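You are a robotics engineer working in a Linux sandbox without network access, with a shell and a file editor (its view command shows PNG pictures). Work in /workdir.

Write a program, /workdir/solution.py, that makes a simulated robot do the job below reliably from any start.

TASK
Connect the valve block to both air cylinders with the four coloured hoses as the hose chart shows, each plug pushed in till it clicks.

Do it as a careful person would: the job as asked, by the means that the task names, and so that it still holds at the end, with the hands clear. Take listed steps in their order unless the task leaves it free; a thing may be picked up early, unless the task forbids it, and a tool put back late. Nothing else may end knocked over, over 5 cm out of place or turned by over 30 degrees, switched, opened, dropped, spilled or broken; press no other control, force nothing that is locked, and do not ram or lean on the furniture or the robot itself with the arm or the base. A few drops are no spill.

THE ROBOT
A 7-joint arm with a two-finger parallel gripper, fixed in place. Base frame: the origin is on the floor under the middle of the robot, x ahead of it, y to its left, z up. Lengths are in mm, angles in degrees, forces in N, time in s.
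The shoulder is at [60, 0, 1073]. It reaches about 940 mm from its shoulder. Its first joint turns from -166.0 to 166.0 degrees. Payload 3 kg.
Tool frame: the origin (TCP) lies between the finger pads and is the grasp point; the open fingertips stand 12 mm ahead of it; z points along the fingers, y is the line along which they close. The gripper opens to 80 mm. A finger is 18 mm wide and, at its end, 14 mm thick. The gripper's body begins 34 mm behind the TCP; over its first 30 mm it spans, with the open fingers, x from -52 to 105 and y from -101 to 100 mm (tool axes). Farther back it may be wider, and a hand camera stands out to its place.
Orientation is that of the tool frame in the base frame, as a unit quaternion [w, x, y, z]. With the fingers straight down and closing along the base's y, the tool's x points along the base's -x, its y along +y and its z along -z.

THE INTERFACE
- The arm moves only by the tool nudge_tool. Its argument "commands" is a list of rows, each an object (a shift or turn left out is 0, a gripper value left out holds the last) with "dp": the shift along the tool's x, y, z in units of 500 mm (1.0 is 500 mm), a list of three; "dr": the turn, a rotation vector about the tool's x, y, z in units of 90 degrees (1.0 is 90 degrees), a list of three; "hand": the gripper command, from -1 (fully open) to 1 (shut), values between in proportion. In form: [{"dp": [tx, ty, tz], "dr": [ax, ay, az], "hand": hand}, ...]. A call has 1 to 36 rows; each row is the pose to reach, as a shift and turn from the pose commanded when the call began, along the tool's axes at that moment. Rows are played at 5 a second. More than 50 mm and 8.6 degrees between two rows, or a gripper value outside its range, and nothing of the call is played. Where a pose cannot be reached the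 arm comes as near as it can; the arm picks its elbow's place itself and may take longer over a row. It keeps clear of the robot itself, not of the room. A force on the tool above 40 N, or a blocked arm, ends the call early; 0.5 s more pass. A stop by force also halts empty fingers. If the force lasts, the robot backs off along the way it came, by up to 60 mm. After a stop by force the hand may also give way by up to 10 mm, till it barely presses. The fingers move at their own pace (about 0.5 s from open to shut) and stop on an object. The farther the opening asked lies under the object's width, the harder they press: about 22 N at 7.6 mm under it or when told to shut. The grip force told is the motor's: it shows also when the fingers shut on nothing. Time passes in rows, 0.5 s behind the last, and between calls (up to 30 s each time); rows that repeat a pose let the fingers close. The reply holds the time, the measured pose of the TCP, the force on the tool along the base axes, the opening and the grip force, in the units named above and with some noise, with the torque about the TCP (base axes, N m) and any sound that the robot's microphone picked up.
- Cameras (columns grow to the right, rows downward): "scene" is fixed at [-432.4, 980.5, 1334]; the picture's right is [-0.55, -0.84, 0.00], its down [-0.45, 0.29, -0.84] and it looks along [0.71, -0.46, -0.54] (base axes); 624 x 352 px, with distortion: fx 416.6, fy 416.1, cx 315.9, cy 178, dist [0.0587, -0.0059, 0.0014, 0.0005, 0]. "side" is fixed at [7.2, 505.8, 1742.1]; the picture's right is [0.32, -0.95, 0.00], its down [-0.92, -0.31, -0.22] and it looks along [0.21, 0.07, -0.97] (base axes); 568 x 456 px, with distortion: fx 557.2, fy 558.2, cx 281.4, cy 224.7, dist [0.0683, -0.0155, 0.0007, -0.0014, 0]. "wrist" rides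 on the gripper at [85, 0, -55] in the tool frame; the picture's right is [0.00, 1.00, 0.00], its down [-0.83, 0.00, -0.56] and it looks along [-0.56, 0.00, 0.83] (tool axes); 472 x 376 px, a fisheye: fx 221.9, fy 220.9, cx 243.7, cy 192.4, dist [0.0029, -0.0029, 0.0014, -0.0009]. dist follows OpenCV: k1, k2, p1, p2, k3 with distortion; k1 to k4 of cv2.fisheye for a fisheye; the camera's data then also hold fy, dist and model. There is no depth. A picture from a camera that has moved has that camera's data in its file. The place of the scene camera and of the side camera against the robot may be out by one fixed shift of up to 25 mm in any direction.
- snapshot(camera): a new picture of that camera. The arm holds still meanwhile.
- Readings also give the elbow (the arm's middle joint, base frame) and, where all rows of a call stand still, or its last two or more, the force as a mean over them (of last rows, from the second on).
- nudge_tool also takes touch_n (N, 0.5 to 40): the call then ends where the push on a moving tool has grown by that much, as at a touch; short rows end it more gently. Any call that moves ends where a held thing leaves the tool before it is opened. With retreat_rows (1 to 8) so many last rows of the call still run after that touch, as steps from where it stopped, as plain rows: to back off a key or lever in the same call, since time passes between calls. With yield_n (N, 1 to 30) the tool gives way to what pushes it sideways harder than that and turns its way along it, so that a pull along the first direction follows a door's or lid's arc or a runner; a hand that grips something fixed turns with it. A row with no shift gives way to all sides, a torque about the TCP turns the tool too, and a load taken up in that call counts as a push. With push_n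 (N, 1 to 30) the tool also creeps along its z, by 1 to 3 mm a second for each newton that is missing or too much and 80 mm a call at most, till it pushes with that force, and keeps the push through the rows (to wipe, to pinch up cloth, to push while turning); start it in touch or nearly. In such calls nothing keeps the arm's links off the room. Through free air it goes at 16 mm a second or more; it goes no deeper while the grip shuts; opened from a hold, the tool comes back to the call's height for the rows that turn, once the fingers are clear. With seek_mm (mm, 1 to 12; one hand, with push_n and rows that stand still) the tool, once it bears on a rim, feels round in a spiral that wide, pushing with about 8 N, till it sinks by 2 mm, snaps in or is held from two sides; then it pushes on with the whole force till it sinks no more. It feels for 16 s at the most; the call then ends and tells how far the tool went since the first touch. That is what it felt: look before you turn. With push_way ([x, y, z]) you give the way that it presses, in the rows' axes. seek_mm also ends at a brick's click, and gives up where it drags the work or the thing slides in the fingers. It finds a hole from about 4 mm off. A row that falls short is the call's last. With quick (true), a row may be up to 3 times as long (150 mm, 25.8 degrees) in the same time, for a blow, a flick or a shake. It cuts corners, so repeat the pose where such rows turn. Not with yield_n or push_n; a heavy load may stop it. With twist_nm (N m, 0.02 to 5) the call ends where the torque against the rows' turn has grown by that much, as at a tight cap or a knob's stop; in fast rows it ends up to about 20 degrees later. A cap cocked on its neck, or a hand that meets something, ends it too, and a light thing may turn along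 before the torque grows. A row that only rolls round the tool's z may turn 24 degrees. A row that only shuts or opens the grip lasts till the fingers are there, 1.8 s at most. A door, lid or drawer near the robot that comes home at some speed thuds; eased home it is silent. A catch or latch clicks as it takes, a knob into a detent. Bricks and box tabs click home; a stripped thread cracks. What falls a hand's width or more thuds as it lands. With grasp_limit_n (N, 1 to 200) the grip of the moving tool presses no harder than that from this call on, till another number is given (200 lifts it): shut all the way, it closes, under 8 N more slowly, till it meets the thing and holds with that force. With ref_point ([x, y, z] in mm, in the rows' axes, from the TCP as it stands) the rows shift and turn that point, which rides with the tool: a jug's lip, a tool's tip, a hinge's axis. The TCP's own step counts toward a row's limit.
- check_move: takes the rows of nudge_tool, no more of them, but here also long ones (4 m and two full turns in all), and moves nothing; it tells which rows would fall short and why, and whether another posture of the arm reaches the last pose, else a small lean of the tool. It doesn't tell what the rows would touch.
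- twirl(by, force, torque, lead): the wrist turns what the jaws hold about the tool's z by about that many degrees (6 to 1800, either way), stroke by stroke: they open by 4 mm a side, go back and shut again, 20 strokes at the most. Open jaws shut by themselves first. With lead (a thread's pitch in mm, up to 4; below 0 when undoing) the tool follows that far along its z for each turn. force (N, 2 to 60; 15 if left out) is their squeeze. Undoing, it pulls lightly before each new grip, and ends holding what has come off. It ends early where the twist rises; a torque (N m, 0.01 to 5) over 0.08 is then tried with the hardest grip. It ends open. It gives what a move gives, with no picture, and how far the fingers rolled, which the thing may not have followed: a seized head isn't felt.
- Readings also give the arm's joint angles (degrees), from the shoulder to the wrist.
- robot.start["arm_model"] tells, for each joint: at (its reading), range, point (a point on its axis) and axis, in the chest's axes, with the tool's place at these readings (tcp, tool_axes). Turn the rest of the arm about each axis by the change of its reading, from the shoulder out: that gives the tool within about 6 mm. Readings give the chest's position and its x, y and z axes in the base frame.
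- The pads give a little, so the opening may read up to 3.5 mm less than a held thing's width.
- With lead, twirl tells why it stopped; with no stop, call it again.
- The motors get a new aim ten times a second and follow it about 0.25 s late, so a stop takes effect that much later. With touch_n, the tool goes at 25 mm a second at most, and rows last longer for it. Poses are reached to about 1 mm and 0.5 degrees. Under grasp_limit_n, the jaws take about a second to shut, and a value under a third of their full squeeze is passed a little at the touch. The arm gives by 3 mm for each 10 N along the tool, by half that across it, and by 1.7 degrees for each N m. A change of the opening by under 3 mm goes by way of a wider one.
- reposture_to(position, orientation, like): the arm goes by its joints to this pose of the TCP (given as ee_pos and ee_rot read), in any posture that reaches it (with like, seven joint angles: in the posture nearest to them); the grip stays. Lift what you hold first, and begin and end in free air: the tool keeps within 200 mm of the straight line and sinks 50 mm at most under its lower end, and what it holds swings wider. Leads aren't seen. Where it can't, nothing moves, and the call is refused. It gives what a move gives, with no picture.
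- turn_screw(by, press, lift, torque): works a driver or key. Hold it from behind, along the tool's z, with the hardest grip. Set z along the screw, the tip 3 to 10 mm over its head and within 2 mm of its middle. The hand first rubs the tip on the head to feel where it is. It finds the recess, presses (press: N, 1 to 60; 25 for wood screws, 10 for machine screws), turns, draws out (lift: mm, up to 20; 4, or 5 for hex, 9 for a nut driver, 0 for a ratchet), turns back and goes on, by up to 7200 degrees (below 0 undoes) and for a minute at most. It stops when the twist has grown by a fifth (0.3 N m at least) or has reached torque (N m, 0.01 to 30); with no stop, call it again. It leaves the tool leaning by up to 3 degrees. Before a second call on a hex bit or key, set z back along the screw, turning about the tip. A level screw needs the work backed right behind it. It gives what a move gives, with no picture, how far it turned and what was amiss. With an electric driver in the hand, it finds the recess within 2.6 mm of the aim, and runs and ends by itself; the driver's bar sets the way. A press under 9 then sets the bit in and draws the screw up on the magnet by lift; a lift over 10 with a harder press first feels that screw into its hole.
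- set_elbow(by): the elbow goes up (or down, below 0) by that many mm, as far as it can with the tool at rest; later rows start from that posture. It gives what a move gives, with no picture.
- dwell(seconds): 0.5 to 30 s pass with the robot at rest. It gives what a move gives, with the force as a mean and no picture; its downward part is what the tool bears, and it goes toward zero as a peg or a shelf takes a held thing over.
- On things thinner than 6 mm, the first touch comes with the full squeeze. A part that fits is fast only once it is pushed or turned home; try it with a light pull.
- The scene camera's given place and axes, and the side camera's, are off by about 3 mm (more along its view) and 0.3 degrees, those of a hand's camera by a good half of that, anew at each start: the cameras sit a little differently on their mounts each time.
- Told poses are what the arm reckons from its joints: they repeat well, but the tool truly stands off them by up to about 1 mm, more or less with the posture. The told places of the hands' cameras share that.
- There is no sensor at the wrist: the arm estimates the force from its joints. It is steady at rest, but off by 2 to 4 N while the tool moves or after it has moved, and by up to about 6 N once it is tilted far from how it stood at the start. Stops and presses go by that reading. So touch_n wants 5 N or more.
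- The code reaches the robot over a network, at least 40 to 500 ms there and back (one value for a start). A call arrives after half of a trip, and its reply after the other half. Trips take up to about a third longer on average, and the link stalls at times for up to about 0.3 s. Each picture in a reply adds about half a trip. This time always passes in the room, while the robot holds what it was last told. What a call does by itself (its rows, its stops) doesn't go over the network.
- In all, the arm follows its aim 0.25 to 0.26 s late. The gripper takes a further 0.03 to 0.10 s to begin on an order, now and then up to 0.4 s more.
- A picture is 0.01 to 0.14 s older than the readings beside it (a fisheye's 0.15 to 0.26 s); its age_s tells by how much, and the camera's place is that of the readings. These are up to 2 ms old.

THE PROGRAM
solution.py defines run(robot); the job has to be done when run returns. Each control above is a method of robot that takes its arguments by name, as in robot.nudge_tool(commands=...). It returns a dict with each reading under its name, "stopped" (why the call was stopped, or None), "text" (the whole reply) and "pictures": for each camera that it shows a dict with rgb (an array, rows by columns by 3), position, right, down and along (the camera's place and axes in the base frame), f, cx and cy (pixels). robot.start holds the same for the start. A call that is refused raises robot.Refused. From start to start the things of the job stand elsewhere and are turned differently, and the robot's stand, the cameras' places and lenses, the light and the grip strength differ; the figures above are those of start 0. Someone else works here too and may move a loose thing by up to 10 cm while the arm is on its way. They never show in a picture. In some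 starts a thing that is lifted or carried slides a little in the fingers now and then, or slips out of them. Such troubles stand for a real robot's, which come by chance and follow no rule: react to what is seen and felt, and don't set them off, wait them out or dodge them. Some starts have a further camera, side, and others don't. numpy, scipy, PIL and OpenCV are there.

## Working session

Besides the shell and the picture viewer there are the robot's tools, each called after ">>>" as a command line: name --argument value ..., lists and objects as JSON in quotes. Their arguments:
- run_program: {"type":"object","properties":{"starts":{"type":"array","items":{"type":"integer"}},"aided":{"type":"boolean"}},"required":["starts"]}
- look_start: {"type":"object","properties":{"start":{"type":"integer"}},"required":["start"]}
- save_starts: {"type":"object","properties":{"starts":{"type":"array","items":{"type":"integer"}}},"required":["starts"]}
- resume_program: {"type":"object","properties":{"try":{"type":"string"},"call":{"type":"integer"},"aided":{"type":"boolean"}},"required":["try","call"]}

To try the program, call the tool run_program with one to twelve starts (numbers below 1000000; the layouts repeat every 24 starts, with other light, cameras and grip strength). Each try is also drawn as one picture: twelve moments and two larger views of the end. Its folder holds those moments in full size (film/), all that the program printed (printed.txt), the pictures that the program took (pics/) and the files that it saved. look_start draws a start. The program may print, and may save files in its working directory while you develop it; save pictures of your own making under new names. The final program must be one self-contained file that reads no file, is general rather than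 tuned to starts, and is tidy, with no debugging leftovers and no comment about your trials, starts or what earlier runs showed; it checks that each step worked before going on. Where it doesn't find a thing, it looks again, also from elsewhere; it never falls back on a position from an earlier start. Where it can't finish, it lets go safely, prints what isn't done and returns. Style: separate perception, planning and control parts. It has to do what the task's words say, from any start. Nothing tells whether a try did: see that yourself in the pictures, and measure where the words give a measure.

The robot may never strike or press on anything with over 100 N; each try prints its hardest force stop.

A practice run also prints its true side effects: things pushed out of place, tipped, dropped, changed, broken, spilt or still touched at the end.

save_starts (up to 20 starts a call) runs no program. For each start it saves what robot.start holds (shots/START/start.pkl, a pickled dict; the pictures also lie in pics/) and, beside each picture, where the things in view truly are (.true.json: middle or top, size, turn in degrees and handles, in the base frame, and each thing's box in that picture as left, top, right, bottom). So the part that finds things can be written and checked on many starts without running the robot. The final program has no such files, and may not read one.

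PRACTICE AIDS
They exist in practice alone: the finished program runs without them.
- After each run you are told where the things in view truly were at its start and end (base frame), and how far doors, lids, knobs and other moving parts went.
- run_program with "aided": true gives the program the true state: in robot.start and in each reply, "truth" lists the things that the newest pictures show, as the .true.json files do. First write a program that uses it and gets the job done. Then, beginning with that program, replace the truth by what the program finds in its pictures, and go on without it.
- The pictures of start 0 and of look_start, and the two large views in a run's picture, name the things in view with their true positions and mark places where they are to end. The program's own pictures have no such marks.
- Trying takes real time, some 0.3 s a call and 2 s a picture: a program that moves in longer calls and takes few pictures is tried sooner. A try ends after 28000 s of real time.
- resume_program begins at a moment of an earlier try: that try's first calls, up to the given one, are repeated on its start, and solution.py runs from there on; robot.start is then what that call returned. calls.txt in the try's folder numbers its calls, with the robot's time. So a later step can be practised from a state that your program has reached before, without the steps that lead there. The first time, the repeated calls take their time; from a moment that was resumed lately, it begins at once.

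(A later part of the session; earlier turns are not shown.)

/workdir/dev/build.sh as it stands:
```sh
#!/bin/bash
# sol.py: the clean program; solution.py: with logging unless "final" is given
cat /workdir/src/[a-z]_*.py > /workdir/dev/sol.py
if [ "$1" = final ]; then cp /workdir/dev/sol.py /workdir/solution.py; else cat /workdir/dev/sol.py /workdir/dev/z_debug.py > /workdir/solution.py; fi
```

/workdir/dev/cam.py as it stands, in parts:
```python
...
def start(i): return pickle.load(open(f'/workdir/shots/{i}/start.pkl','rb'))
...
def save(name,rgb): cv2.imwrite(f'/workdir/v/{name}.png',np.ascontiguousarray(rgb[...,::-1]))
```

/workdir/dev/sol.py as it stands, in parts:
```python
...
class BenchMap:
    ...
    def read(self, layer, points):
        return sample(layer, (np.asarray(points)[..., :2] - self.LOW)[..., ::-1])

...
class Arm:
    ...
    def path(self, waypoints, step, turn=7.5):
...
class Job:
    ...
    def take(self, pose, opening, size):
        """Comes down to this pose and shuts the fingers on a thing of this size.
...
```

```bash
cd /workdir; grep -h -B4 -A3 "blocked" runs/027_start138/log.txt | cut -c1-190 | head -24; echo; grep -l "blocked" runs/0[23]*/log.txt; grep -h -B1 "passed its limit" runs/0[23][5-9]*/log.txt | cut -c1-190 | head -30; grep -v "nudge_tool$\|snapshot$\|check_move$\|reposture_to$" runs/041_start529/calls.txt | head
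```

```text
survey([]) -> seated  loose r-49,81/-1/0.92 r-48,164/-3/0.92 g-84,48/21/0.95 g-129,107/28/0.94 b-130,-116/-26/0.94 b-77,-46/-32/0.94 y-71,-164/-7/0.93 y-82,-247/-7/0.91
  #27 t47 nudge 15 P[-268.6, -183.1, 121.1]/-102/0 F[2, 1, 0] w12.9 q[-73, 24, 111, 169, -50, 31, -38]  
  #28 t48 nudge 3 P[-266.7, -183.2, 74.9]/-101/0 F[0, -1, -1] w12.9 q[-36, 8, 77, 169, -37, 12, -46]  
  #29 pic 6
  #30 t49 nudge 3 P[-266.9, -183.4, 74.9]/-101/0 F[0, -1, -1] w12.9 q[-36, 8, 78, 169, -37, 12, -46]  stopped in row 1: the arm was blocked (arm near the robot's 
take([P[-266.8, -183.2, 13.0]/-102/0 13.00 4.00]) !! a move ended early (stopped in row 1: the arm was blocked (arm near the robot's body); the commanded pose is now the measured one)
take_hold([H196@P[-267.3, -183.1, 13.0]/-102/0c13 3]) !! a move ended early (stopped in row 1: the arm was blocked (arm near the robot's body); the commanded pose is now the measured one)
lay_out([3]) !! a move ended early (stopped in row 1: the arm was blocked (arm near the robot's body); the commanded pose is now the measured one)
  #31 t50 nudge 3 P[-266.9, -183.4, 74.9]/-101/0 F[0, 0, 0] w23.9 q[-36, 7, 78, 169, -34, 12, -48]  
  #32 t52 nudge 3 P[-267.1, -183.7, 120.2]/-101/0 F[1, 0, -1] w23.9 q[-74, 23, 113, 169, -49, 28, -39]  
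  #33 t55 nudge 15 P[-191.2, -0.0, 242.9]/-0/12 F[3, 1, 2] w23.9 q[-39, 32, 114, 148, -51, 47, -112]  

runs/027_start138/log.txt
  #179 t337 nudge 1 P[-282.1, -47.1, 13.4]/-110/0 F[1, 1, 0] w13.3 q[27, 34, 32, 135, -50, 22, -13]  
  #180 t338 nudge 3 P[-281.9, -47.0, 12.6]/-109/0 F[1, 1, 0] w3.1 q[27, 34, 32, 135, -51, 22, -13]  stopped in row 1: the force on the tool passed its limit at 
```

```bash
cd /workdir; cp solution.py dev/final_v4.py; dev/build.sh
```

```text
(no output)
```

>>> run_program --starts '[505,529,553,498]'

```text
start 505: the program ran to its end; ended at 580 s after 322 calls; force stops 0; side effects: none; picture: runs/042_start505/film.png
truly, at the start (base frame, mm): red air hose middle [2.0, 557.0, 743.0]; red plug middle [23.0, 678.0, 746.0], turned -30.0 degrees; red plug middle [96.0, 637.0, 746.0], turned -30.0 degrees; green air hose middle [100.0, 467.0, 744.0]; green plug middle [196.0, 543.0, 746.0], turned -70.0 degrees; green plug middle [224.0, 465.0, 746.0], turned -72.0 degrees; blue air hose middle [158.0, 513.0, 743.0]; blue plug middle [205.0, 625.0, 746.0], turned -48.0 degrees; blue plug middle [269.0, 570.0, 746.0], turned -42.0 degrees; yellow air hose middle [219.0, 291.0, 743.0]; yellow plug middle [291.0, 392.0, 746.0], turned -55.0 degrees; yellow plug middle [338.0, 323.0, 746.0], turned -55.0 degrees; worn collet middle [-141.0, 750.0, 759.0], turned -45.0 degrees
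truly, at the end (base frame, mm): red air hose middle [277.0, 430.0, 758.0]; red plug middle [279.0, 578.0, 776.0], turned -45.0 degrees; red plug middle [425.0, 432.0, 776.0], turned -45.0 degrees; green air hose middle [255.0, 441.0, 759.0]; green plug middle [306.0, 551.0, 776.0], turned -45.0 degrees; green plug middle [368.0, 489.0, 776.0], turned -45.0 degrees; blue air hose middle [115.0, 580.0, 759.0]; blue plug middle [163.0, 694.0, 776.0], turned -45.0 degrees; blue plug middle [225.0, 631.0, 776.0], turned -45.0 degrees; yellow air hose middle [103.0, 604.0, 758.0]; yellow plug middle [107.0, 750.0, 776.0], turned -45.0 degrees; yellow plug middle [252.0, 605.0, 776.0], turned -45.0 degrees; hose chart middle [364.0, 806.0, 873.0], turned -36.0 degrees
All four hoses are connected.

start 529: the program ran to its end; ended at 458 s after 303 calls; force stops 0; side effects: none; picture: runs/042_start529/film.png
truly, at the start (base frame, mm): red air hose middle [2.0, 557.0, 743.0]; red plug middle [23.0, 678.0, 746.0], turned -30.0 degrees; red plug middle [96.0, 637.0, 746.0], turned -30.0 degrees; green air hose middle [100.0, 467.0, 744.0]; green plug middle [196.0, 543.0, 746.0], turned -70.0 degrees; green plug middle [224.0, 465.0, 746.0], turned -72.0 degrees; blue air hose middle [158.0, 513.0, 743.0]; blue plug middle [205.0, 625.0, 746.0], turned -48.0 degrees; blue plug middle [269.0, 570.0, 746.0], turned -42.0 degrees; yellow air hose middle [219.0, 291.0, 743.0]; yellow plug middle [291.0, 392.0, 746.0], turned -55.0 degrees; yellow plug middle [338.0, 323.0, 746.0], turned -55.0 degrees; hose chart middle [364.0, 806.0, 873.0], turned -36.0 degrees
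truly, at the end (base frame, mm): red air hose middle [277.0, 430.0, 758.0]; red plug middle [279.0, 578.0, 776.0], turned -45.0 degrees; red plug middle [425.0, 432.0, 776.0], turned -45.0 degrees; green air hose middle [255.0, 441.0, 759.0]; green plug middle [306.0, 551.0, 776.0], turned -45.0 degrees; green plug middle [368.0, 489.0, 776.0], turned -45.0 degrees; blue air hose middle [115.0, 580.0, 759.0]; blue plug middle [163.0, 694.0, 776.0], turned -45.0 degrees; blue plug middle [226.0, 631.0, 776.0], turned -45.0 degrees; yellow air hose middle [106.0, 602.0, 760.0]; yellow plug middle [252.0, 605.0, 776.0], turned 135.0 degrees; yellow plug middle [107.0, 750.0, 776.0], turned 135.0 degrees; hose chart middle [364.0, 806.0, 873.0], turned -36.0 degrees
All four hoses are connected.

start 553: the program ran to its end; ended at 594 s after 356 calls; force stops 0; side effects: none; picture: runs/042_start553/film.png
truly, at the start (base frame, mm): red air hose middle [1.0, 557.0, 743.0]; red plug middle [22.0, 678.0, 746.0], turned -30.0 degrees; red plug middle [96.0, 637.0, 746.0], turned -30.0 degrees; green air hose middle [100.0, 467.0, 744.0]; green plug middle [196.0, 543.0, 746.0], turned -70.0 degrees; green plug middle [224.0, 466.0, 746.0], turned -72.0 degrees; blue air hose middle [157.0, 513.0, 743.0]; blue plug middle [205.0, 625.0, 746.0], turned -48.0 degrees; blue plug middle [269.0, 570.0, 746.0], turned -42.0 degrees; yellow air hose middle [219.0, 291.0, 743.0]; yellow plug middle [290.0, 392.0, 746.0], turned -55.0 degrees; yellow plug middle [338.0, 323.0, 746.0], turned -55.0 degrees; teal work shirt middle [572.0, 111.0, 749.0], its own corners (two of the hem, then the upper outer ends) [[507.0, 317.0, 742.0], [498.0, 305.0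, 752.0], [682.0, 275.0, 745.0], [703.0, 277.0, 749.0]], the middle of its top edge [361.0, 115.0, 761.0], 31% lying open
truly, at the end (base frame, mm): red air hose middle [277.0, 430.0, 758.0]; red plug middle [279.0, 578.0, 776.0], turned -45.0 degrees; red plug middle [425.0, 432.0, 776.0], turned -45.0 degrees; green air hose middle [253.0, 442.0, 759.0]; green plug middle [306.0, 551.0, 776.0], turned -45.0 degrees; green plug middle [368.0, 489.0, 776.0], turned -45.0 degrees; blue air hose middle [114.0, 581.0, 757.0]; blue plug middle [163.0, 694.0, 776.0], turned -45.0 degrees; blue plug middle [225.0, 632.0, 776.0], turned -45.0 degrees; yellow air hose middle [104.0, 602.0, 761.0]; yellow plug middle [106.0, 750.0, 776.0], turned -45.0 degrees; yellow plug middle [252.0, 605.0, 776.0], turned -45.0 degrees; hose chart middle [364.0, 806.0, 873.0], turned -36.0 degrees
All four hoses are connected.

start 498: the program ran to its end; ended at 458 s after 263 calls; force stops 0; side effects: none; picture: runs/042_start498/film.png
truly, at the start (base frame, mm): red air hose middle [106.0, 537.0, 743.0]; red plug middle [160.0, 648.0, 746.0], turned -46.0 degrees; red plug middle [219.0, 588.0, 746.0], turned -46.0 degrees; green air hose middle [148.0, 433.0, 745.0]; green plug middle [143.0, 550.0, 747.0], turned -16.0 degrees; green plug middle [218.0, 540.0, 746.0], turned -23.0 degrees; blue air hose middle [183.0, 407.0, 743.0]; blue plug middle [289.0, 478.0, 746.0], turned -77.0 degrees; blue plug middle [302.0, 391.0, 746.0], turned -71.0 degrees; yellow air hose middle [311.0, 295.0, 743.0]; yellow plug middle [376.0, 399.0, 746.0], turned -52.0 degrees; yellow plug middle [428.0, 333.0, 746.0], turned -52.0 degrees
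truly, at the end (base frame, mm): red air hose middle [312.0, 395.0, 758.0]; red plug middle [315.0, 542.0, 776.0], turned -45.0 degrees; red plug middle [460.0, 397.0, 776.0], turned -45.0 degrees; green air hose middle [289.0, 406.0, 759.0]; green plug middle [341.0, 516.0, 776.0], turned -45.0 degrees; green plug middle [404.0, 453.0, 776.0], turned -45.0 degrees; blue air hose middle [146.0, 550.0, 760.0]; blue plug middle [199.0, 658.0, 776.0], turned -45.0 degrees; blue plug middle [261.0, 596.0, 777.0], turned -45.0 degrees; yellow air hose middle [140.0, 567.0, 758.0]; yellow plug middle [142.0, 715.0, 776.0], turned -45.0 degrees; yellow plug middle [288.0, 569.0, 776.0], turned -45.0 degrees
All four hoses are connected.
```

```bash
cd /workdir; cat > solution.py <<'P'
def run(robot):
    print(robot.start["text"][:700])
P
sed -n 176,182p runs/037_start244/calls.txt
```

```text
176 331.9 s nudge_tool
177 333.3 s nudge_tool
178 335.7 s nudge_tool
179 336.7 s nudge_tool
180 337.8 s nudge_tool
181 345.8 s nudge_tool
182 348.0 s nudge_tool
```

>>> resume_program --try "037_start244" --call 180

```text
start 244: the program ran to its end; ended at 338 s after 0 calls; force stops 1, the hardest at 40 N; side effects: ah green hose is still touched; picture: runs/043_start244/film.png
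truly, at the start (base frame, mm): red air hose middle [130.0, 579.0, 742.0]; red plug middle [201.0, 683.0, 746.0], turned -52.0 degrees; red plug middle [250.0, 609.0, 746.0], turned -54.0 degrees; green air hose middle [233.0, 570.0, 744.0]; green plug middle [292.0, 677.0, 746.0], turned -49.0 degrees; green plug middle [348.0, 616.0, 746.0], turned -49.0 degrees; blue air hose middle [338.0, 535.0, 743.0]; blue plug middle [424.0, 624.0, 746.0], turned -64.0 degrees; blue plug middle [460.0, 548.0, 746.0], turned -64.0 degrees; yellow air hose middle [301.0, 464.0, 744.0]; yellow plug middle [393.0, 549.0, 746.0], turned -64.0 degrees; yellow plug middle [423.0, 471.0, 746.0], turned -67.0 degrees; teal work shirt middle [714.0, 181.0, 749.0], its own corners (two of the hem, then the upper outer ends) [[649.0, 388.0, 742.0], [640.0, 376.0, 752.0], [824.0, 345.0, 745.0], [845.0, 348.0, 749.0]], the middle of its top edge [503.0, 186.0, 761.0], 31% lying open
truly, at the end (base frame, mm): red air hose middle [416.0, 505.0, 756.0]; red plug middle [421.0, 648.0, 776.0], turned -45.0 degrees; red plug middle [566.0, 503.0, 776.0], turned -45.0 degrees; green air hose middle [320.0, 463.0, 744.0]; green plug middle [414.0, 540.0, 747.0], turned -70.0 degrees; green plug middle [441.0, 468.0, 747.0], turned -64.0 degrees; blue air hose middle [222.0, 581.0, 746.0]; blue plug middle [308.0, 642.0, 747.0], turned 154.0 degrees; blue plug middle [278.0, 702.0, 747.0], turned 140.0 degrees; yellow air hose middle [249.0, 672.0, 755.0]; yellow plug middle [248.0, 821.0, 776.0], turned -45.0 degrees; yellow plug middle [394.0, 675.0, 776.0], turned -45.0 degrees
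time: 337.8
ee_pos: [250.6, 436.4, 752.3]
ee_rot: [0.0, 0.846, -0.533, 0.0]
force: [0.2, 1.7, -0.2]
mean force: [0.59, -0.13, 3.54]
wrist_torque: [0.02, -0.02, -0.07]
grip_width: 3.1
grip_force: 22.5
joint angles: [27.2, 34.3, 31.7, 135.2, -50.7, 22.5, -13.0]
elbow: [250.1, 146.1, 1294.0]
joints allow a turn about the tool's z of: [210.0, -210.0]
chest position: [0.1, -0.0, 1073.0]
chest axes: [[1.0, 0.0, 0.0001], [0.0, 1.0, 0.0001], [-0.0001, -0.0001, 1.0]]
stops so far: 1, the hardest at 40 N
stopped in row 1: the force on the tool passed its limit at 40 N (the readings are from after the stop); the commanded pose is now the measured one
```

```bash
cd /workdir; cp dev/final_v4.py solution.py; cd dev; python3 - <<'P'
import re,glob,numpy as np
# fingertip heights in hose grips
z=[]
for f in glob.glob('/workdir/runs/03[678]*/log.txt')+glob.glob('/workdir/runs/042*/log.txt'):
    L=open(f).read().split('\n')
    for i,l in enumerate(L):
        if l.startswith('take(') and '13.00 4.00' in l and '!!' not in l:
            a=re.search(r'P\[(\S+), (\S+), (\S+)\]/\S+?/(\S+) F(\[.*?\]) w(\S+)',L[i-1]); b=re.search(r'P\[(\S+), (\S+), (\S+)\]',L[i-2])
            z.append((float(a[1]),float(b[3]),float(a[3]),eval(a[5])[2],float(a[6])))
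z=np.array(z); on=z[z[:,2]>10]
print(len(on)); print(np.percentile(on[:,1:],[0,2,10,50,90,100],axis=0).round(1))
P
```

```text
216
[[12.2 12.2 -2.   2.1]
 [12.4 12.4 -2.   2.2]
 [12.6 12.6 -1.   2.3]
 [13.  13.   0.   2.8]
 [13.4 13.4  2.   3.1]
 [17.  17.   3.   3.2]]
```

```bash
cd /workdir; cmp solution.py runs/041_start481/solution.py && cmp solution.py dev/sol.py && echo "same as the tested final file"
```

```text
same as the tested final file
```

>>> run_program --starts '[48002,96003,144005,192006,240007,288009,336012,384013,432016,480017,528021,576022]'

```text
start 48002: the program ran to its end; ended at 577 s after 350 calls; force stops 1, the hardest at 40 N; side effects: none; picture: runs/044_start48002/film.png
truly, at the start (base frame, mm): red air hose middle [47.0, 556.0, 743.0]; red plug middle [76.0, 676.0, 746.0], turned -34.0 degrees; red plug middle [146.0, 630.0, 746.0], turned -35.0 degrees; green air hose middle [90.0, 601.0, 744.0]; green plug middle [157.0, 719.0, 746.0], turned -43.0 degrees; green plug middle [197.0, 632.0, 746.0], turned -48.0 degrees; blue air hose middle [178.0, 526.0, 743.0]; blue plug middle [265.0, 614.0, 746.0], turned -65.0 degrees; blue plug middle [301.0, 538.0, 746.0], turned -65.0 degrees; yellow air hose middle [305.0, 369.0, 743.0]; yellow plug middle [345.0, 486.0, 746.0], turned -39.0 degrees; yellow plug middle [410.0, 433.0, 746.0], turned -39.0 degrees
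truly, at the end (base frame, mm): red air hose middle [276.0, 503.0, 757.0]; red plug middle [279.0, 648.0, 776.0], turned -45.0 degrees; red plug middle [425.0, 503.0, 776.0], turned -45.0 degrees; green air hose middle [254.0, 512.0, 760.0]; green plug middle [306.0, 621.0, 776.0], turned -45.0 degrees; green plug middle [368.0, 559.0, 776.0], turned -45.0 degrees; blue air hose middle [117.0, 649.0, 759.0]; blue plug middle [163.0, 764.0, 776.0], turned -45.0 degrees; blue plug middle [225.0, 702.0, 776.0], turned -45.0 degrees; yellow air hose middle [104.0, 674.0, 758.0]; yellow plug middle [107.0, 821.0, 776.0], turned -45.0 degrees; yellow plug middle [252.0, 675.0, 776.0], turned -45.0 degrees; hose chart middle [369.0, 893.0, 873.0], turned -52.0 degrees
Trying again: the fingers shut to 9.3 mm instead of 4.
All four hoses are connected.

start 96003: the program ran to its end; ended at 650 s after 441 calls; force stops 0; side effects: none; picture: runs/044_start96003/film.png
truly, at the start (base frame, mm): red air hose middle [386.0, 426.0, 743.0]; red plug middle [464.0, 522.0, 746.0], turned -59.0 degrees; red plug middle [508.0, 449.0, 746.0], turned -59.0 degrees; green air hose middle [470.0, 461.0, 744.0]; green plug middle [585.0, 453.0, 746.0], turned -118.0 degrees; green plug middle [545.0, 379.0, 746.0], turned -118.0 degrees; blue air hose middle [393.0, 245.0, 743.0]; blue plug middle [476.0, 336.0, 746.0], turned -62.0 degrees; blue plug middle [515.0, 261.0, 746.0], turned -62.0 degrees; yellow air hose middle [401.0, 22.0, 743.0]; yellow plug middle [484.0, 113.0, 746.0], turned -62.0 degrees; yellow plug middle [523.0, 39.0, 746.0], turned -62.0 degrees; teal work shirt middle [483.0, -277.0, 749.0], its own corners (two of the hem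, then the upper outer ends) [[583.0, -85.0, 742.0], [568.0, -87.0, 752.0], [677.0, -239.0, 745.0], [693.0, -252.0, 749.0]], the middle of its top edge [337.0, -124.0, 761.0], 31% lying open
truly, at the end (base frame, mm): red air hose middle [500.0, 159.0, 758.0]; red plug middle [606.0, 261.0, 776.0], turned -90.0 degrees; red plug middle [606.0, 55.0, 776.0], turned -91.0 degrees; green air hose middle [500.0, 177.0, 762.0]; green plug middle [606.0, 223.0, 776.0], turned -90.0 degrees; green plug middle [606.0, 135.0, 776.0], turned -90.0 degrees; blue air hose middle [492.0, 383.0, 757.0]; blue plug middle [606.0, 425.0, 776.0], turned -90.0 degrees; blue plug middle [606.0, 337.0, 776.0], turned -90.0 degrees; yellow air hose middle [500.0, 400.0, 760.0]; yellow plug middle [606.0, 505.0, 776.0], turned -91.0 degrees; yellow plug middle [606.0, 299.0, 775.0], turned -90.0 degrees; hose chart middle [843.0, 329.0, 873.0], turned -98.0 degrees
Trying again: the plug slid in the fingers.
All four hoses are connected.

start 144005: the program ran to its end; ended at 525 s after 283 calls; force stops 0; side effects: none; picture: runs/044_start144005/film.png
truly, at the start (base frame, mm): red air hose middle [76.0, 487.0, 742.0]; red plug middle [55.0, 609.0, 746.0], turned -10.0 degrees; red plug middle [137.0, 594.0, 746.0], turned -10.0 degrees; green air hose middle [246.0, 423.0, 744.0]; green plug middle [280.0, 540.0, 746.0], turned -34.0 degrees; green plug middle [346.0, 497.0, 746.0], turned -39.0 degrees; blue air hose middle [268.0, 413.0, 743.0]; blue plug middle [332.0, 532.0, 746.0], turned -41.0 degrees; blue plug middle [373.0, 453.0, 746.0], turned -44.0 degrees; yellow air hose middle [323.0, 251.0, 743.0]; yellow plug middle [323.0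, 374.0, 746.0], turned -20.0 degrees; yellow plug middle [401.0, 346.0, 746.0], turned -20.0 degrees
truly, at the end (base frame, mm): red air hose middle [348.0, 430.0, 757.0]; red plug middle [350.0, 578.0, 776.0], turned -45.0 degrees; red plug middle [496.0, 432.0, 776.0], turned -45.0 degrees; green air hose middle [325.0, 442.0, 758.0]; green plug middle [377.0, 551.0, 776.0], turned -45.0 degrees; green plug middle [439.0, 489.0, 776.0], turned -45.0 degrees; blue air hose middle [185.0, 581.0, 759.0]; blue plug middle [234.0, 694.0, 776.0], turned -46.0 degrees; blue plug middle [296.0, 631.0, 776.0], turned -45.0 degrees; yellow air hose middle [174.0, 604.0, 757.0]; yellow plug middle [177.0, 750.0, 776.0], turned -45.0 degrees; yellow plug middle [323.0, 605.0, 776.0], turned -45.0 degrees; hose chart middle [480.0, 790.0, 873.0], turned -58.0 degrees
All four hoses are connected.

start 192006: the program ran to its end; ended at 607 s after 286 calls; force stops 0; side effects: none; picture: runs/044_start192006/film.png
truly, at the start (base frame, mm): red air hose middle [-2.0, 643.0, 743.0]; red plug middle [88.0, 728.0, 746.0], turned -67.0 degrees; red plug middle [121.0, 651.0, 746.0], turned -66.0 degrees; green air hose middle [147.0, 574.0, 743.0]; green plug middle [223.0, 671.0, 746.0], turned -57.0 degrees; green plug middle [268.0, 601.0, 746.0], turned -57.0 degrees; blue air hose middle [222.0, 426.0, 743.0]; blue plug middle [284.0, 533.0, 746.0], turned -50.0 degrees; blue plug middle [338.0, 469.0, 746.0], turned -50.0 degrees; yellow air hose middle [328.0, 332.0, 743.0]; yellow plug middle [394.0, 436.0, 746.0], turned -52.0 degrees; yellow plug middle [446.0, 370.0, 746.0], turned -52.0 degrees; teal work shirt middle [608.0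, 146.0, 749.0], its own corners (two of the hem, then the upper outer ends) [[543.0, 353.0, 742.0], [533.0, 341.0, 752.0], [718.0, 310.0, 745.0], [739.0, 313.0, 749.0]], the middle of its top edge [397.0, 151.0, 761.0], 31% lying open
truly, at the end (base frame, mm): red air hose middle [313.0, 465.0, 758.0]; red plug middle [314.0, 613.0, 776.0], turned -45.0 degrees; red plug middle [460.0, 468.0, 776.0], turned -45.0 degrees; green air hose middle [289.0, 477.0, 759.0]; green plug middle [341.0, 586.0, 776.0], turned -45.0 degrees; green plug middle [403.0, 524.0, 776.0], turned -45.0 degrees; blue air hose middle [150.0, 615.0, 761.0]; blue plug middle [261.0, 667.0, 776.0], turned 135.0 degrees; blue plug middle [198.0, 729.0, 776.0], turned 134.0 degrees; yellow air hose middle [140.0, 638.0, 757.0]; yellow plug middle [142.0, 786.0, 776.0], turned -45.0 degrees; yellow plug middle [287.0, 640.0, 776.0], turned -45.0 degrees
All four hoses are connected.

start 240007: the program ran to its end; ended at 437 s after 257 calls; force stops 0; side effects: none; picture: runs/044_start240007/film.png
truly, at the start (base frame, mm): red air hose middle [200.0, 549.0, 744.0]; red plug middle [257.0, 642.0, 746.0], turned -56.0 degrees; red plug middle [313.0, 613.0, 746.0], turned -47.0 degrees; green air hose middle [264.0, 573.0, 744.0]; green plug middle [333.0, 679.0, 746.0], turned -50.0 degrees; green plug middle [380.0, 609.0, 746.0], turned -54.0 degrees; blue air hose middle [318.0, 487.0, 743.0]; blue plug middle [422.0, 550.0, 746.0], turned -76.0 degrees; blue plug middle [443.0, 469.0, 746.0], turned -79.0 degrees; yellow air hose middle [465.0, 391.0, 743.0]; yellow plug middle [520.0, 502.0, 746.0], turned -46.0 degrees; yellow plug middle [578.0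, 441.0, 746.0], turned -46.0 degrees
truly, at the end (base frame, mm): red air hose middle [454.0, 465.0, 757.0]; red plug middle [456.0, 613.0, 776.0], turned -45.0 degrees; red plug middle [602.0, 467.0, 776.0], turned -45.0 degrees; green air hose middle [431.0, 476.0, 759.0]; green plug middle [483.0, 586.0, 776.0], turned -45.0 degrees; green plug middle [545.0, 524.0, 776.0], turned -45.0 degrees; blue air hose middle [291.0, 616.0, 759.0]; blue plug middle [340.0, 729.0, 776.0], turned -45.0 degrees; blue plug middle [402.0, 667.0, 777.0], turned -45.0 degrees; yellow air hose middle [282.0, 638.0, 758.0]; yellow plug middle [283.0, 786.0, 776.0], turned -45.0 degrees; yellow plug middle [429.0, 640.0, 776.0], turned -45.0 degrees
All four hoses are connected.

start 288009: the program ran to its end; ended at 440 s after 266 calls; force stops 0; side effects: none; picture: runs/044_start288009/film.png
truly, at the start (base frame, mm): red air hose middle [91.0, 625.0, 743.0]; red plug middle [148.0, 734.0, 746.0], turned -47.0 degrees; red plug middle [205.0, 673.0, 746.0], turned -47.0 degrees; green air hose middle [279.0, 575.0, 743.0]; green plug middle [284.0, 698.0, 746.0], turned -22.0 degrees; green plug middle [362.0, 666.0, 746.0], turned -22.0 degrees; blue air hose middle [343.0, 433.0, 743.0]; blue plug middle [338.0, 557.0, 746.0], turned -17.0 degrees; blue plug middle [418.0, 532.0, 746.0], turned -17.0 degrees; yellow air hose middle [455.0, 350.0, 743.0]; yellow plug middle [472.0, 473.0, 746.0], turned -28.0 degrees; yellow plug middle [546.0, 434.0, 746.0], turned -28.0 degrees
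truly, at the end (base frame, mm): red air hose middle [418.0, 501.0, 757.0]; red plug middle [421.0, 648.0, 776.0], turned -45.0 degrees; red plug middle [566.0, 503.0, 776.0], turned -45.0 degrees; green air hose middle [396.0, 512.0, 758.0]; green plug middle [448.0, 621.0, 776.0], turned -45.0 degrees; green plug middle [510.0, 559.0, 776.0], turned -45.0 degrees; blue air hose middle [257.0, 650.0, 758.0]; blue plug middle [305.0, 764.0, 776.0], turned -45.0 degrees; blue plug middle [367.0, 702.0, 776.0], turned -45.0 degrees; yellow air hose middle [245.0, 674.0, 757.0]; yellow plug middle [248.0, 821.0, 776.0], turned -46.0 degrees; yellow plug middle [394.0, 675.0, 776.0], turned -45.0 degrees; hose chart middle [607.0, 756.0, 873.0], turned -51.0 degrees
All four hoses are connected.

start 336012: the program ran to its end; ended at 519 s after 305 calls; force stops 0; side effects: none; picture: runs/044_start336012/film.png
truly, at the start (base frame, mm): red air hose middle [-26.0, 590.0, 742.0]; red plug middle [45.0, 690.0, 746.0], turned -55.0 degrees; red plug middle [93.0, 622.0, 746.0], turned -55.0 degrees; green air hose middle [120.0, 572.0, 743.0]; green plug middle [168.0, 688.0, 746.0], turned -45.0 degrees; green plug middle [227.0, 628.0, 746.0], turned -45.0 degrees; blue air hose middle [177.0, 467.0, 743.0]; blue plug middle [244.0, 571.0, 746.0], turned -53.0 degrees; blue plug middle [295.0, 504.0, 746.0], turned -53.0 degrees; yellow air hose middle [346.0, 314.0, 743.0]; yellow plug middle [356.0, 437.0, 746.0], turned -25.0 degrees; yellow plug middle [433.0, 402.0, 746.0], turned -25.0 degrees
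truly, at the end (base frame, mm): red air hose middle [311.0, 467.0, 757.0]; red plug middle [315.0, 613.0, 776.0], turned -45.0 degrees; red plug middle [460.0, 467.0, 776.0], turned -45.0 degrees; green air hose middle [299.0, 469.0, 758.0]; green plug middle [341.0, 586.0, 776.0], turned -45.0 degrees; green plug middle [404.0, 524.0, 776.0], turned -45.0 degrees; blue air hose middle [151.0, 615.0, 759.0]; blue plug middle [198.0, 729.0, 776.0], turned -46.0 degrees; blue plug middle [261.0, 667.0, 776.0], turned -45.0 degrees; yellow air hose middle [140.0, 638.0, 758.0]; yellow plug middle [142.0, 786.0, 776.0], turned -45.0 degrees; yellow plug middle [288.0, 640.0, 776.0], turned -45.0 degrees
All four hoses are connected.

start 384013: the program ran to its end; ended at 475 s after 269 calls; force stops 0; side effects: none; picture: runs/044_start384013/film.png
truly, at the start (base frame, mm): red air hose middle [503.0, 589.0, 743.0]; red plug middle [618.0, 634.0, 746.0], turned -89.0 degrees; red plug middle [620.0, 550.0, 746.0], turned -89.0 degrees; green air hose middle [461.0, 436.0, 743.0]; green plug middle [576.0, 478.0, 746.0], turned -90.0 degrees; green plug middle [577.0, 394.0, 746.0], turned -90.0 degrees; blue air hose middle [463.0, 307.0, 743.0]; blue plug middle [587.0, 306.0, 746.0], turned -110.0 degrees; blue plug middle [558.0, 227.0, 746.0], turned -110.0 degrees; yellow air hose middle [503.0, 96.0, 743.0]; yellow plug middle [620.0, 135.0, 746.0], turned -91.0 degrees; yellow plug middle [618.0, 51.0, 746.0], turned -91.0 degrees; worn collet middle [480.0, 730.0, 759.0], turned -90.0 degrees
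truly, at the end (base frame, mm): red air hose middle [550.0, 208.0, 758.0]; red plug middle [656.0, 311.0, 776.0], turned -90.0 degrees; red plug middle [656.0, 105.0, 776.0], turned -90.0 degrees; green air hose middle [542.0, 233.0, 759.0]; green plug middle [656.0, 273.0, 776.0], turned -90.0 degrees; green plug middle [656.0, 185.0, 776.0], turned -90.0 degrees; blue air hose middle [542.0, 433.0, 758.0]; blue plug middle [656.0, 475.0, 776.0], turned -90.0 degrees; blue plug middle [656.0, 387.0, 776.0], turned -90.0 degrees; yellow air hose middle [550.0, 453.0, 762.0]; yellow plug middle [656.0, 555.0, 776.0], turned -90.0 degrees; yellow plug middle [656.0, 349.0, 776.0], turned -90.0 degrees; hose chart middle [884.0, 316.0, 873.0], turned -80.0 degrees
All four hoses are connected.

start 432016: the program ran to its end; ended at 610 s after 331 calls; force stops 0; side effects: none; picture: runs/044_start432016/film.png
truly, at the start (base frame, mm): red air hose middle [57.0, 726.0, 743.0]; red plug middle [155.0, 802.0, 746.0], turned -72.0 degrees; red plug middle [181.0, 722.0, 746.0], turned -72.0 degrees; green air hose middle [240.0, 524.0, 744.0]; green plug middle [219.0, 646.0, 746.0], turned -8.0 degrees; green plug middle [301.0, 631.0, 746.0], turned -10.0 degrees; blue air hose middle [248.0, 485.0, 743.0]; blue plug middle [351.0, 553.0, 747.0], turned -76.0 degrees; blue plug middle [371.0, 472.0, 746.0], turned -76.0 degrees; yellow air hose middle [414.0, 307.0, 743.0]; yellow plug middle [447.0, 426.0, 746.0], turned -35.0 degrees; yellow plug middle [515.0, 378.0, 746.0], turned -35.0 degrees
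truly, at the end (base frame, mm): red air hose middle [383.0, 466.0, 758.0]; red plug middle [385.0, 613.0, 776.0], turned -45.0 degrees; red plug middle [531.0, 467.0, 776.0], turned -45.0 degrees; green air hose middle [357.0, 481.0, 759.0]; green plug middle [412.0, 586.0, 776.0], turned -45.0 degrees; green plug middle [474.0, 524.0, 776.0], turned -46.0 degrees; blue air hose middle [222.0, 615.0, 759.0]; blue plug middle [269.0, 729.0, 776.0], turned -45.0 degrees; blue plug middle [331.0, 667.0, 776.0], turned -45.0 degrees; yellow air hose middle [211.0, 638.0, 757.0]; yellow plug middle [213.0, 786.0, 776.0], turned -45.0 degrees; yellow plug middle [358.0, 640.0, 775.0], turned -45.0 degrees
All four hoses are connected.

start 480017: the program ran to its end; ended at 502 s after 302 calls; force stops 0; side effects: none; picture: runs/044_start480017/film.png
truly, at the start (base frame, mm): red air hose middle [12.0, 661.0, 743.0]; red plug middle [5.0, 785.0, 746.0], turned -17.0 degrees; red plug middle [86.0, 761.0, 746.0], turned -17.0 degrees; green air hose middle [129.0, 526.0, 743.0]; green plug middle [126.0, 650.0, 746.0], turned -19.0 degrees; green plug middle [206.0, 623.0, 746.0], turned -19.0 degrees; blue air hose middle [230.0, 485.0, 743.0]; blue plug middle [255.0, 606.0, 746.0], turned -31.0 degrees; blue plug middle [327.0, 563.0, 746.0], turned -31.0 degrees; yellow air hose middle [243.0, 413.0, 745.0]; yellow plug middle [347.0, 474.0, 746.0], turned -81.0 degrees; yellow plug middle [367.0, 391.0, 746.0], turned -79.0 degrees
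truly, at the end (base frame, mm): red air hose middle [278.0, 501.0, 760.0]; red plug middle [279.0, 648.0, 776.0], turned -45.0 degrees; red plug middle [425.0, 503.0, 776.0], turned -45.0 degrees; green air hose middle [259.0, 508.0, 758.0]; green plug middle [306.0, 622.0, 776.0], turned -45.0 degrees; green plug middle [368.0, 559.0, 776.0], turned -45.0 degrees; blue air hose middle [115.0, 651.0, 759.0]; blue plug middle [163.0, 764.0, 776.0], turned -45.0 degrees; blue plug middle [225.0, 702.0, 776.0], turned -45.0 degrees; yellow air hose middle [104.0, 674.0, 758.0]; yellow plug middle [106.0, 821.0, 776.0], turned -45.0 degrees; yellow plug middle [252.0, 675.0, 776.0], turned -45.0 degrees
Trying again: the red hose isn't where it was.
Trying again: the red hose isn't where it was.
Trying again: the red hose isn't where it was.
Trying again: the red hose isn't where it was.
All four hoses are connected.

start 528021: the program ran to its end; ended at 585 s after 327 calls; force stops 0; side effects: none; picture: runs/044_start528021/film.png
truly, at the start (base frame, mm): red air hose middle [33.0, 672.0, 743.0]; red plug middle [15.0, 795.0, 746.0], turned -12.0 degrees; red plug middle [97.0, 778.0, 746.0], turned -8.0 degrees; green air hose middle [88.0, 573.0, 743.0]; green plug middle [110.0, 697.0, 746.0], turned -25.0 degrees; green plug middle [179.0, 653.0, 746.0], turned -30.0 degrees; blue air hose middle [175.0, 462.0, 743.0]; blue plug middle [229.0, 573.0, 746.0], turned -46.0 degrees; blue plug middle [288.0, 513.0, 746.0], turned -46.0 degrees; yellow air hose middle [159.0, 391.0, 743.0]; yellow plug middle [212.0, 504.0, 746.0], turned -44.0 degrees; yellow plug middle [271.0, 444.0, 746.0], turned -45.0 degrees
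truly, at the end (base frame, mm): red air hose middle [277.0, 501.0, 757.0]; red plug middle [279.0, 648.0, 776.0], turned -45.0 degrees; red plug middle [425.0, 503.0, 776.0], turned -45.0 degrees; green air hose middle [253.0, 514.0, 759.0]; green plug middle [306.0, 621.0, 777.0], turned -45.0 degrees; green plug middle [368.0, 559.0, 776.0], turned -46.0 degrees; blue air hose middle [115.0, 651.0, 759.0]; blue plug middle [163.0, 764.0, 776.0], turned -45.0 degrees; blue plug middle [225.0, 702.0, 776.0], turned -46.0 degrees; yellow air hose middle [105.0, 673.0, 760.0]; yellow plug middle [252.0, 675.0, 776.0], turned 135.0 degrees; yellow plug middle [107.0, 821.0, 776.0], turned 135.0 degrees
All four hoses are connected.

start 576022: the program ran to its end; ended at 489 s after 274 calls; force stops 0; side effects: none; picture: runs/044_start576022/film.png
truly, at the start (base frame, mm): red air hose middle [435.0, 520.0, 743.0]; red plug middle [536.0, 592.0, 746.0], turned -75.0 degrees; red plug middle [558.0, 510.0, 746.0], turned -75.0 degrees; green air hose middle [525.0, 406.0, 744.0]; green plug middle [640.0, 449.0, 746.0], turned -89.0 degrees; green plug middle [641.0, 365.0, 746.0], turned -89.0 degrees; blue air hose middle [445.0, 353.0, 743.0]; blue plug middle [560.0, 397.0, 746.0], turned -89.0 degrees; blue plug middle [562.0, 313.0, 746.0], turned -89.0 degrees; yellow air hose middle [509.0, 127.0, 743.0]; yellow plug middle [618.0, 186.0, 746.0], turned -82.0 degrees; yellow plug middle [630.0, 103.0, 746.0], turned -82.0 degrees
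truly, at the end (base frame, mm): red air hose middle [550.0, 209.0, 758.0]; red plug middle [656.0, 311.0, 776.0], turned -90.0 degrees; red plug middle [656.0, 105.0, 776.0], turned -90.0 degrees; green air hose middle [542.0, 231.0, 758.0]; green plug middle [656.0, 273.0, 776.0], turned -90.0 degrees; green plug middle [656.0, 185.0, 776.0], turned -90.0 degrees; blue air hose middle [542.0, 428.0, 759.0]; blue plug middle [656.0, 475.0, 776.0], turned -91.0 degrees; blue plug middle [656.0, 387.0, 776.0], turned -90.0 degrees; yellow air hose middle [550.0, 452.0, 758.0]; yellow plug middle [656.0, 555.0, 776.0], turned -90.0 degrees; yellow plug middle [656.0, 349.0, 776.0], turned -90.0 degrees; hose chart middle [898.0, 360.0, 873.0], turned -89.0 degrees
All four hoses are connected.
```

```bash
cd /workdir && cmp solution.py dev/final_v4.py && echo same && python -c "import ast;ast.parse(open('solution.py').read());print('parses')" && grep -nE "open\(|pickle|truth|imwrite|\.save\(" solution.py | head; ls -d runs/04[014]_* | wc -l; ls runs/044_start* | head -30
```

```text
same
parses
34
runs/044_start144005:
calls.txt
film
film.png
pics
printed.txt
solution.py

runs/044_start192006:
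calls.txt
film
film.png
pics
printed.txt
solution.py

runs/044_start240007:
calls.txt
film
film.png
pics
printed.txt
solution.py

runs/044_start288009:
calls.txt
film
film.png
pics
printed.txt
```

```bash
cd /workdir && python - <<'E'
import glob,os
from PIL import Image, ImageDraw
for run in ('041','044'):
    ds=sorted(d for d in glob.glob(f'runs/{run}_start*') if os.path.isdir(d))
    ims=[]
    for d in ds:
        p=sorted(glob.glob(d+'/pics/*wrist*.png'))
        im=Image.open(p[-3]).convert('RGB')
        ImageDraw.Draw(im).text((4,4),os.path.basename(d),fill=(255,255,0))
        ims.append(im)
    w,h=ims[0].size
    M=Image.new('RGB',(w*4,h*3))
    for i,im in enumerate(ims): M.paste(im.resize((w,h)),((i%4)*w,(i//4)*h))
    M.save(f'/tmp/end_{run}.png'); print(run,len(ims))
E
```

```text
041 10
044 12
```

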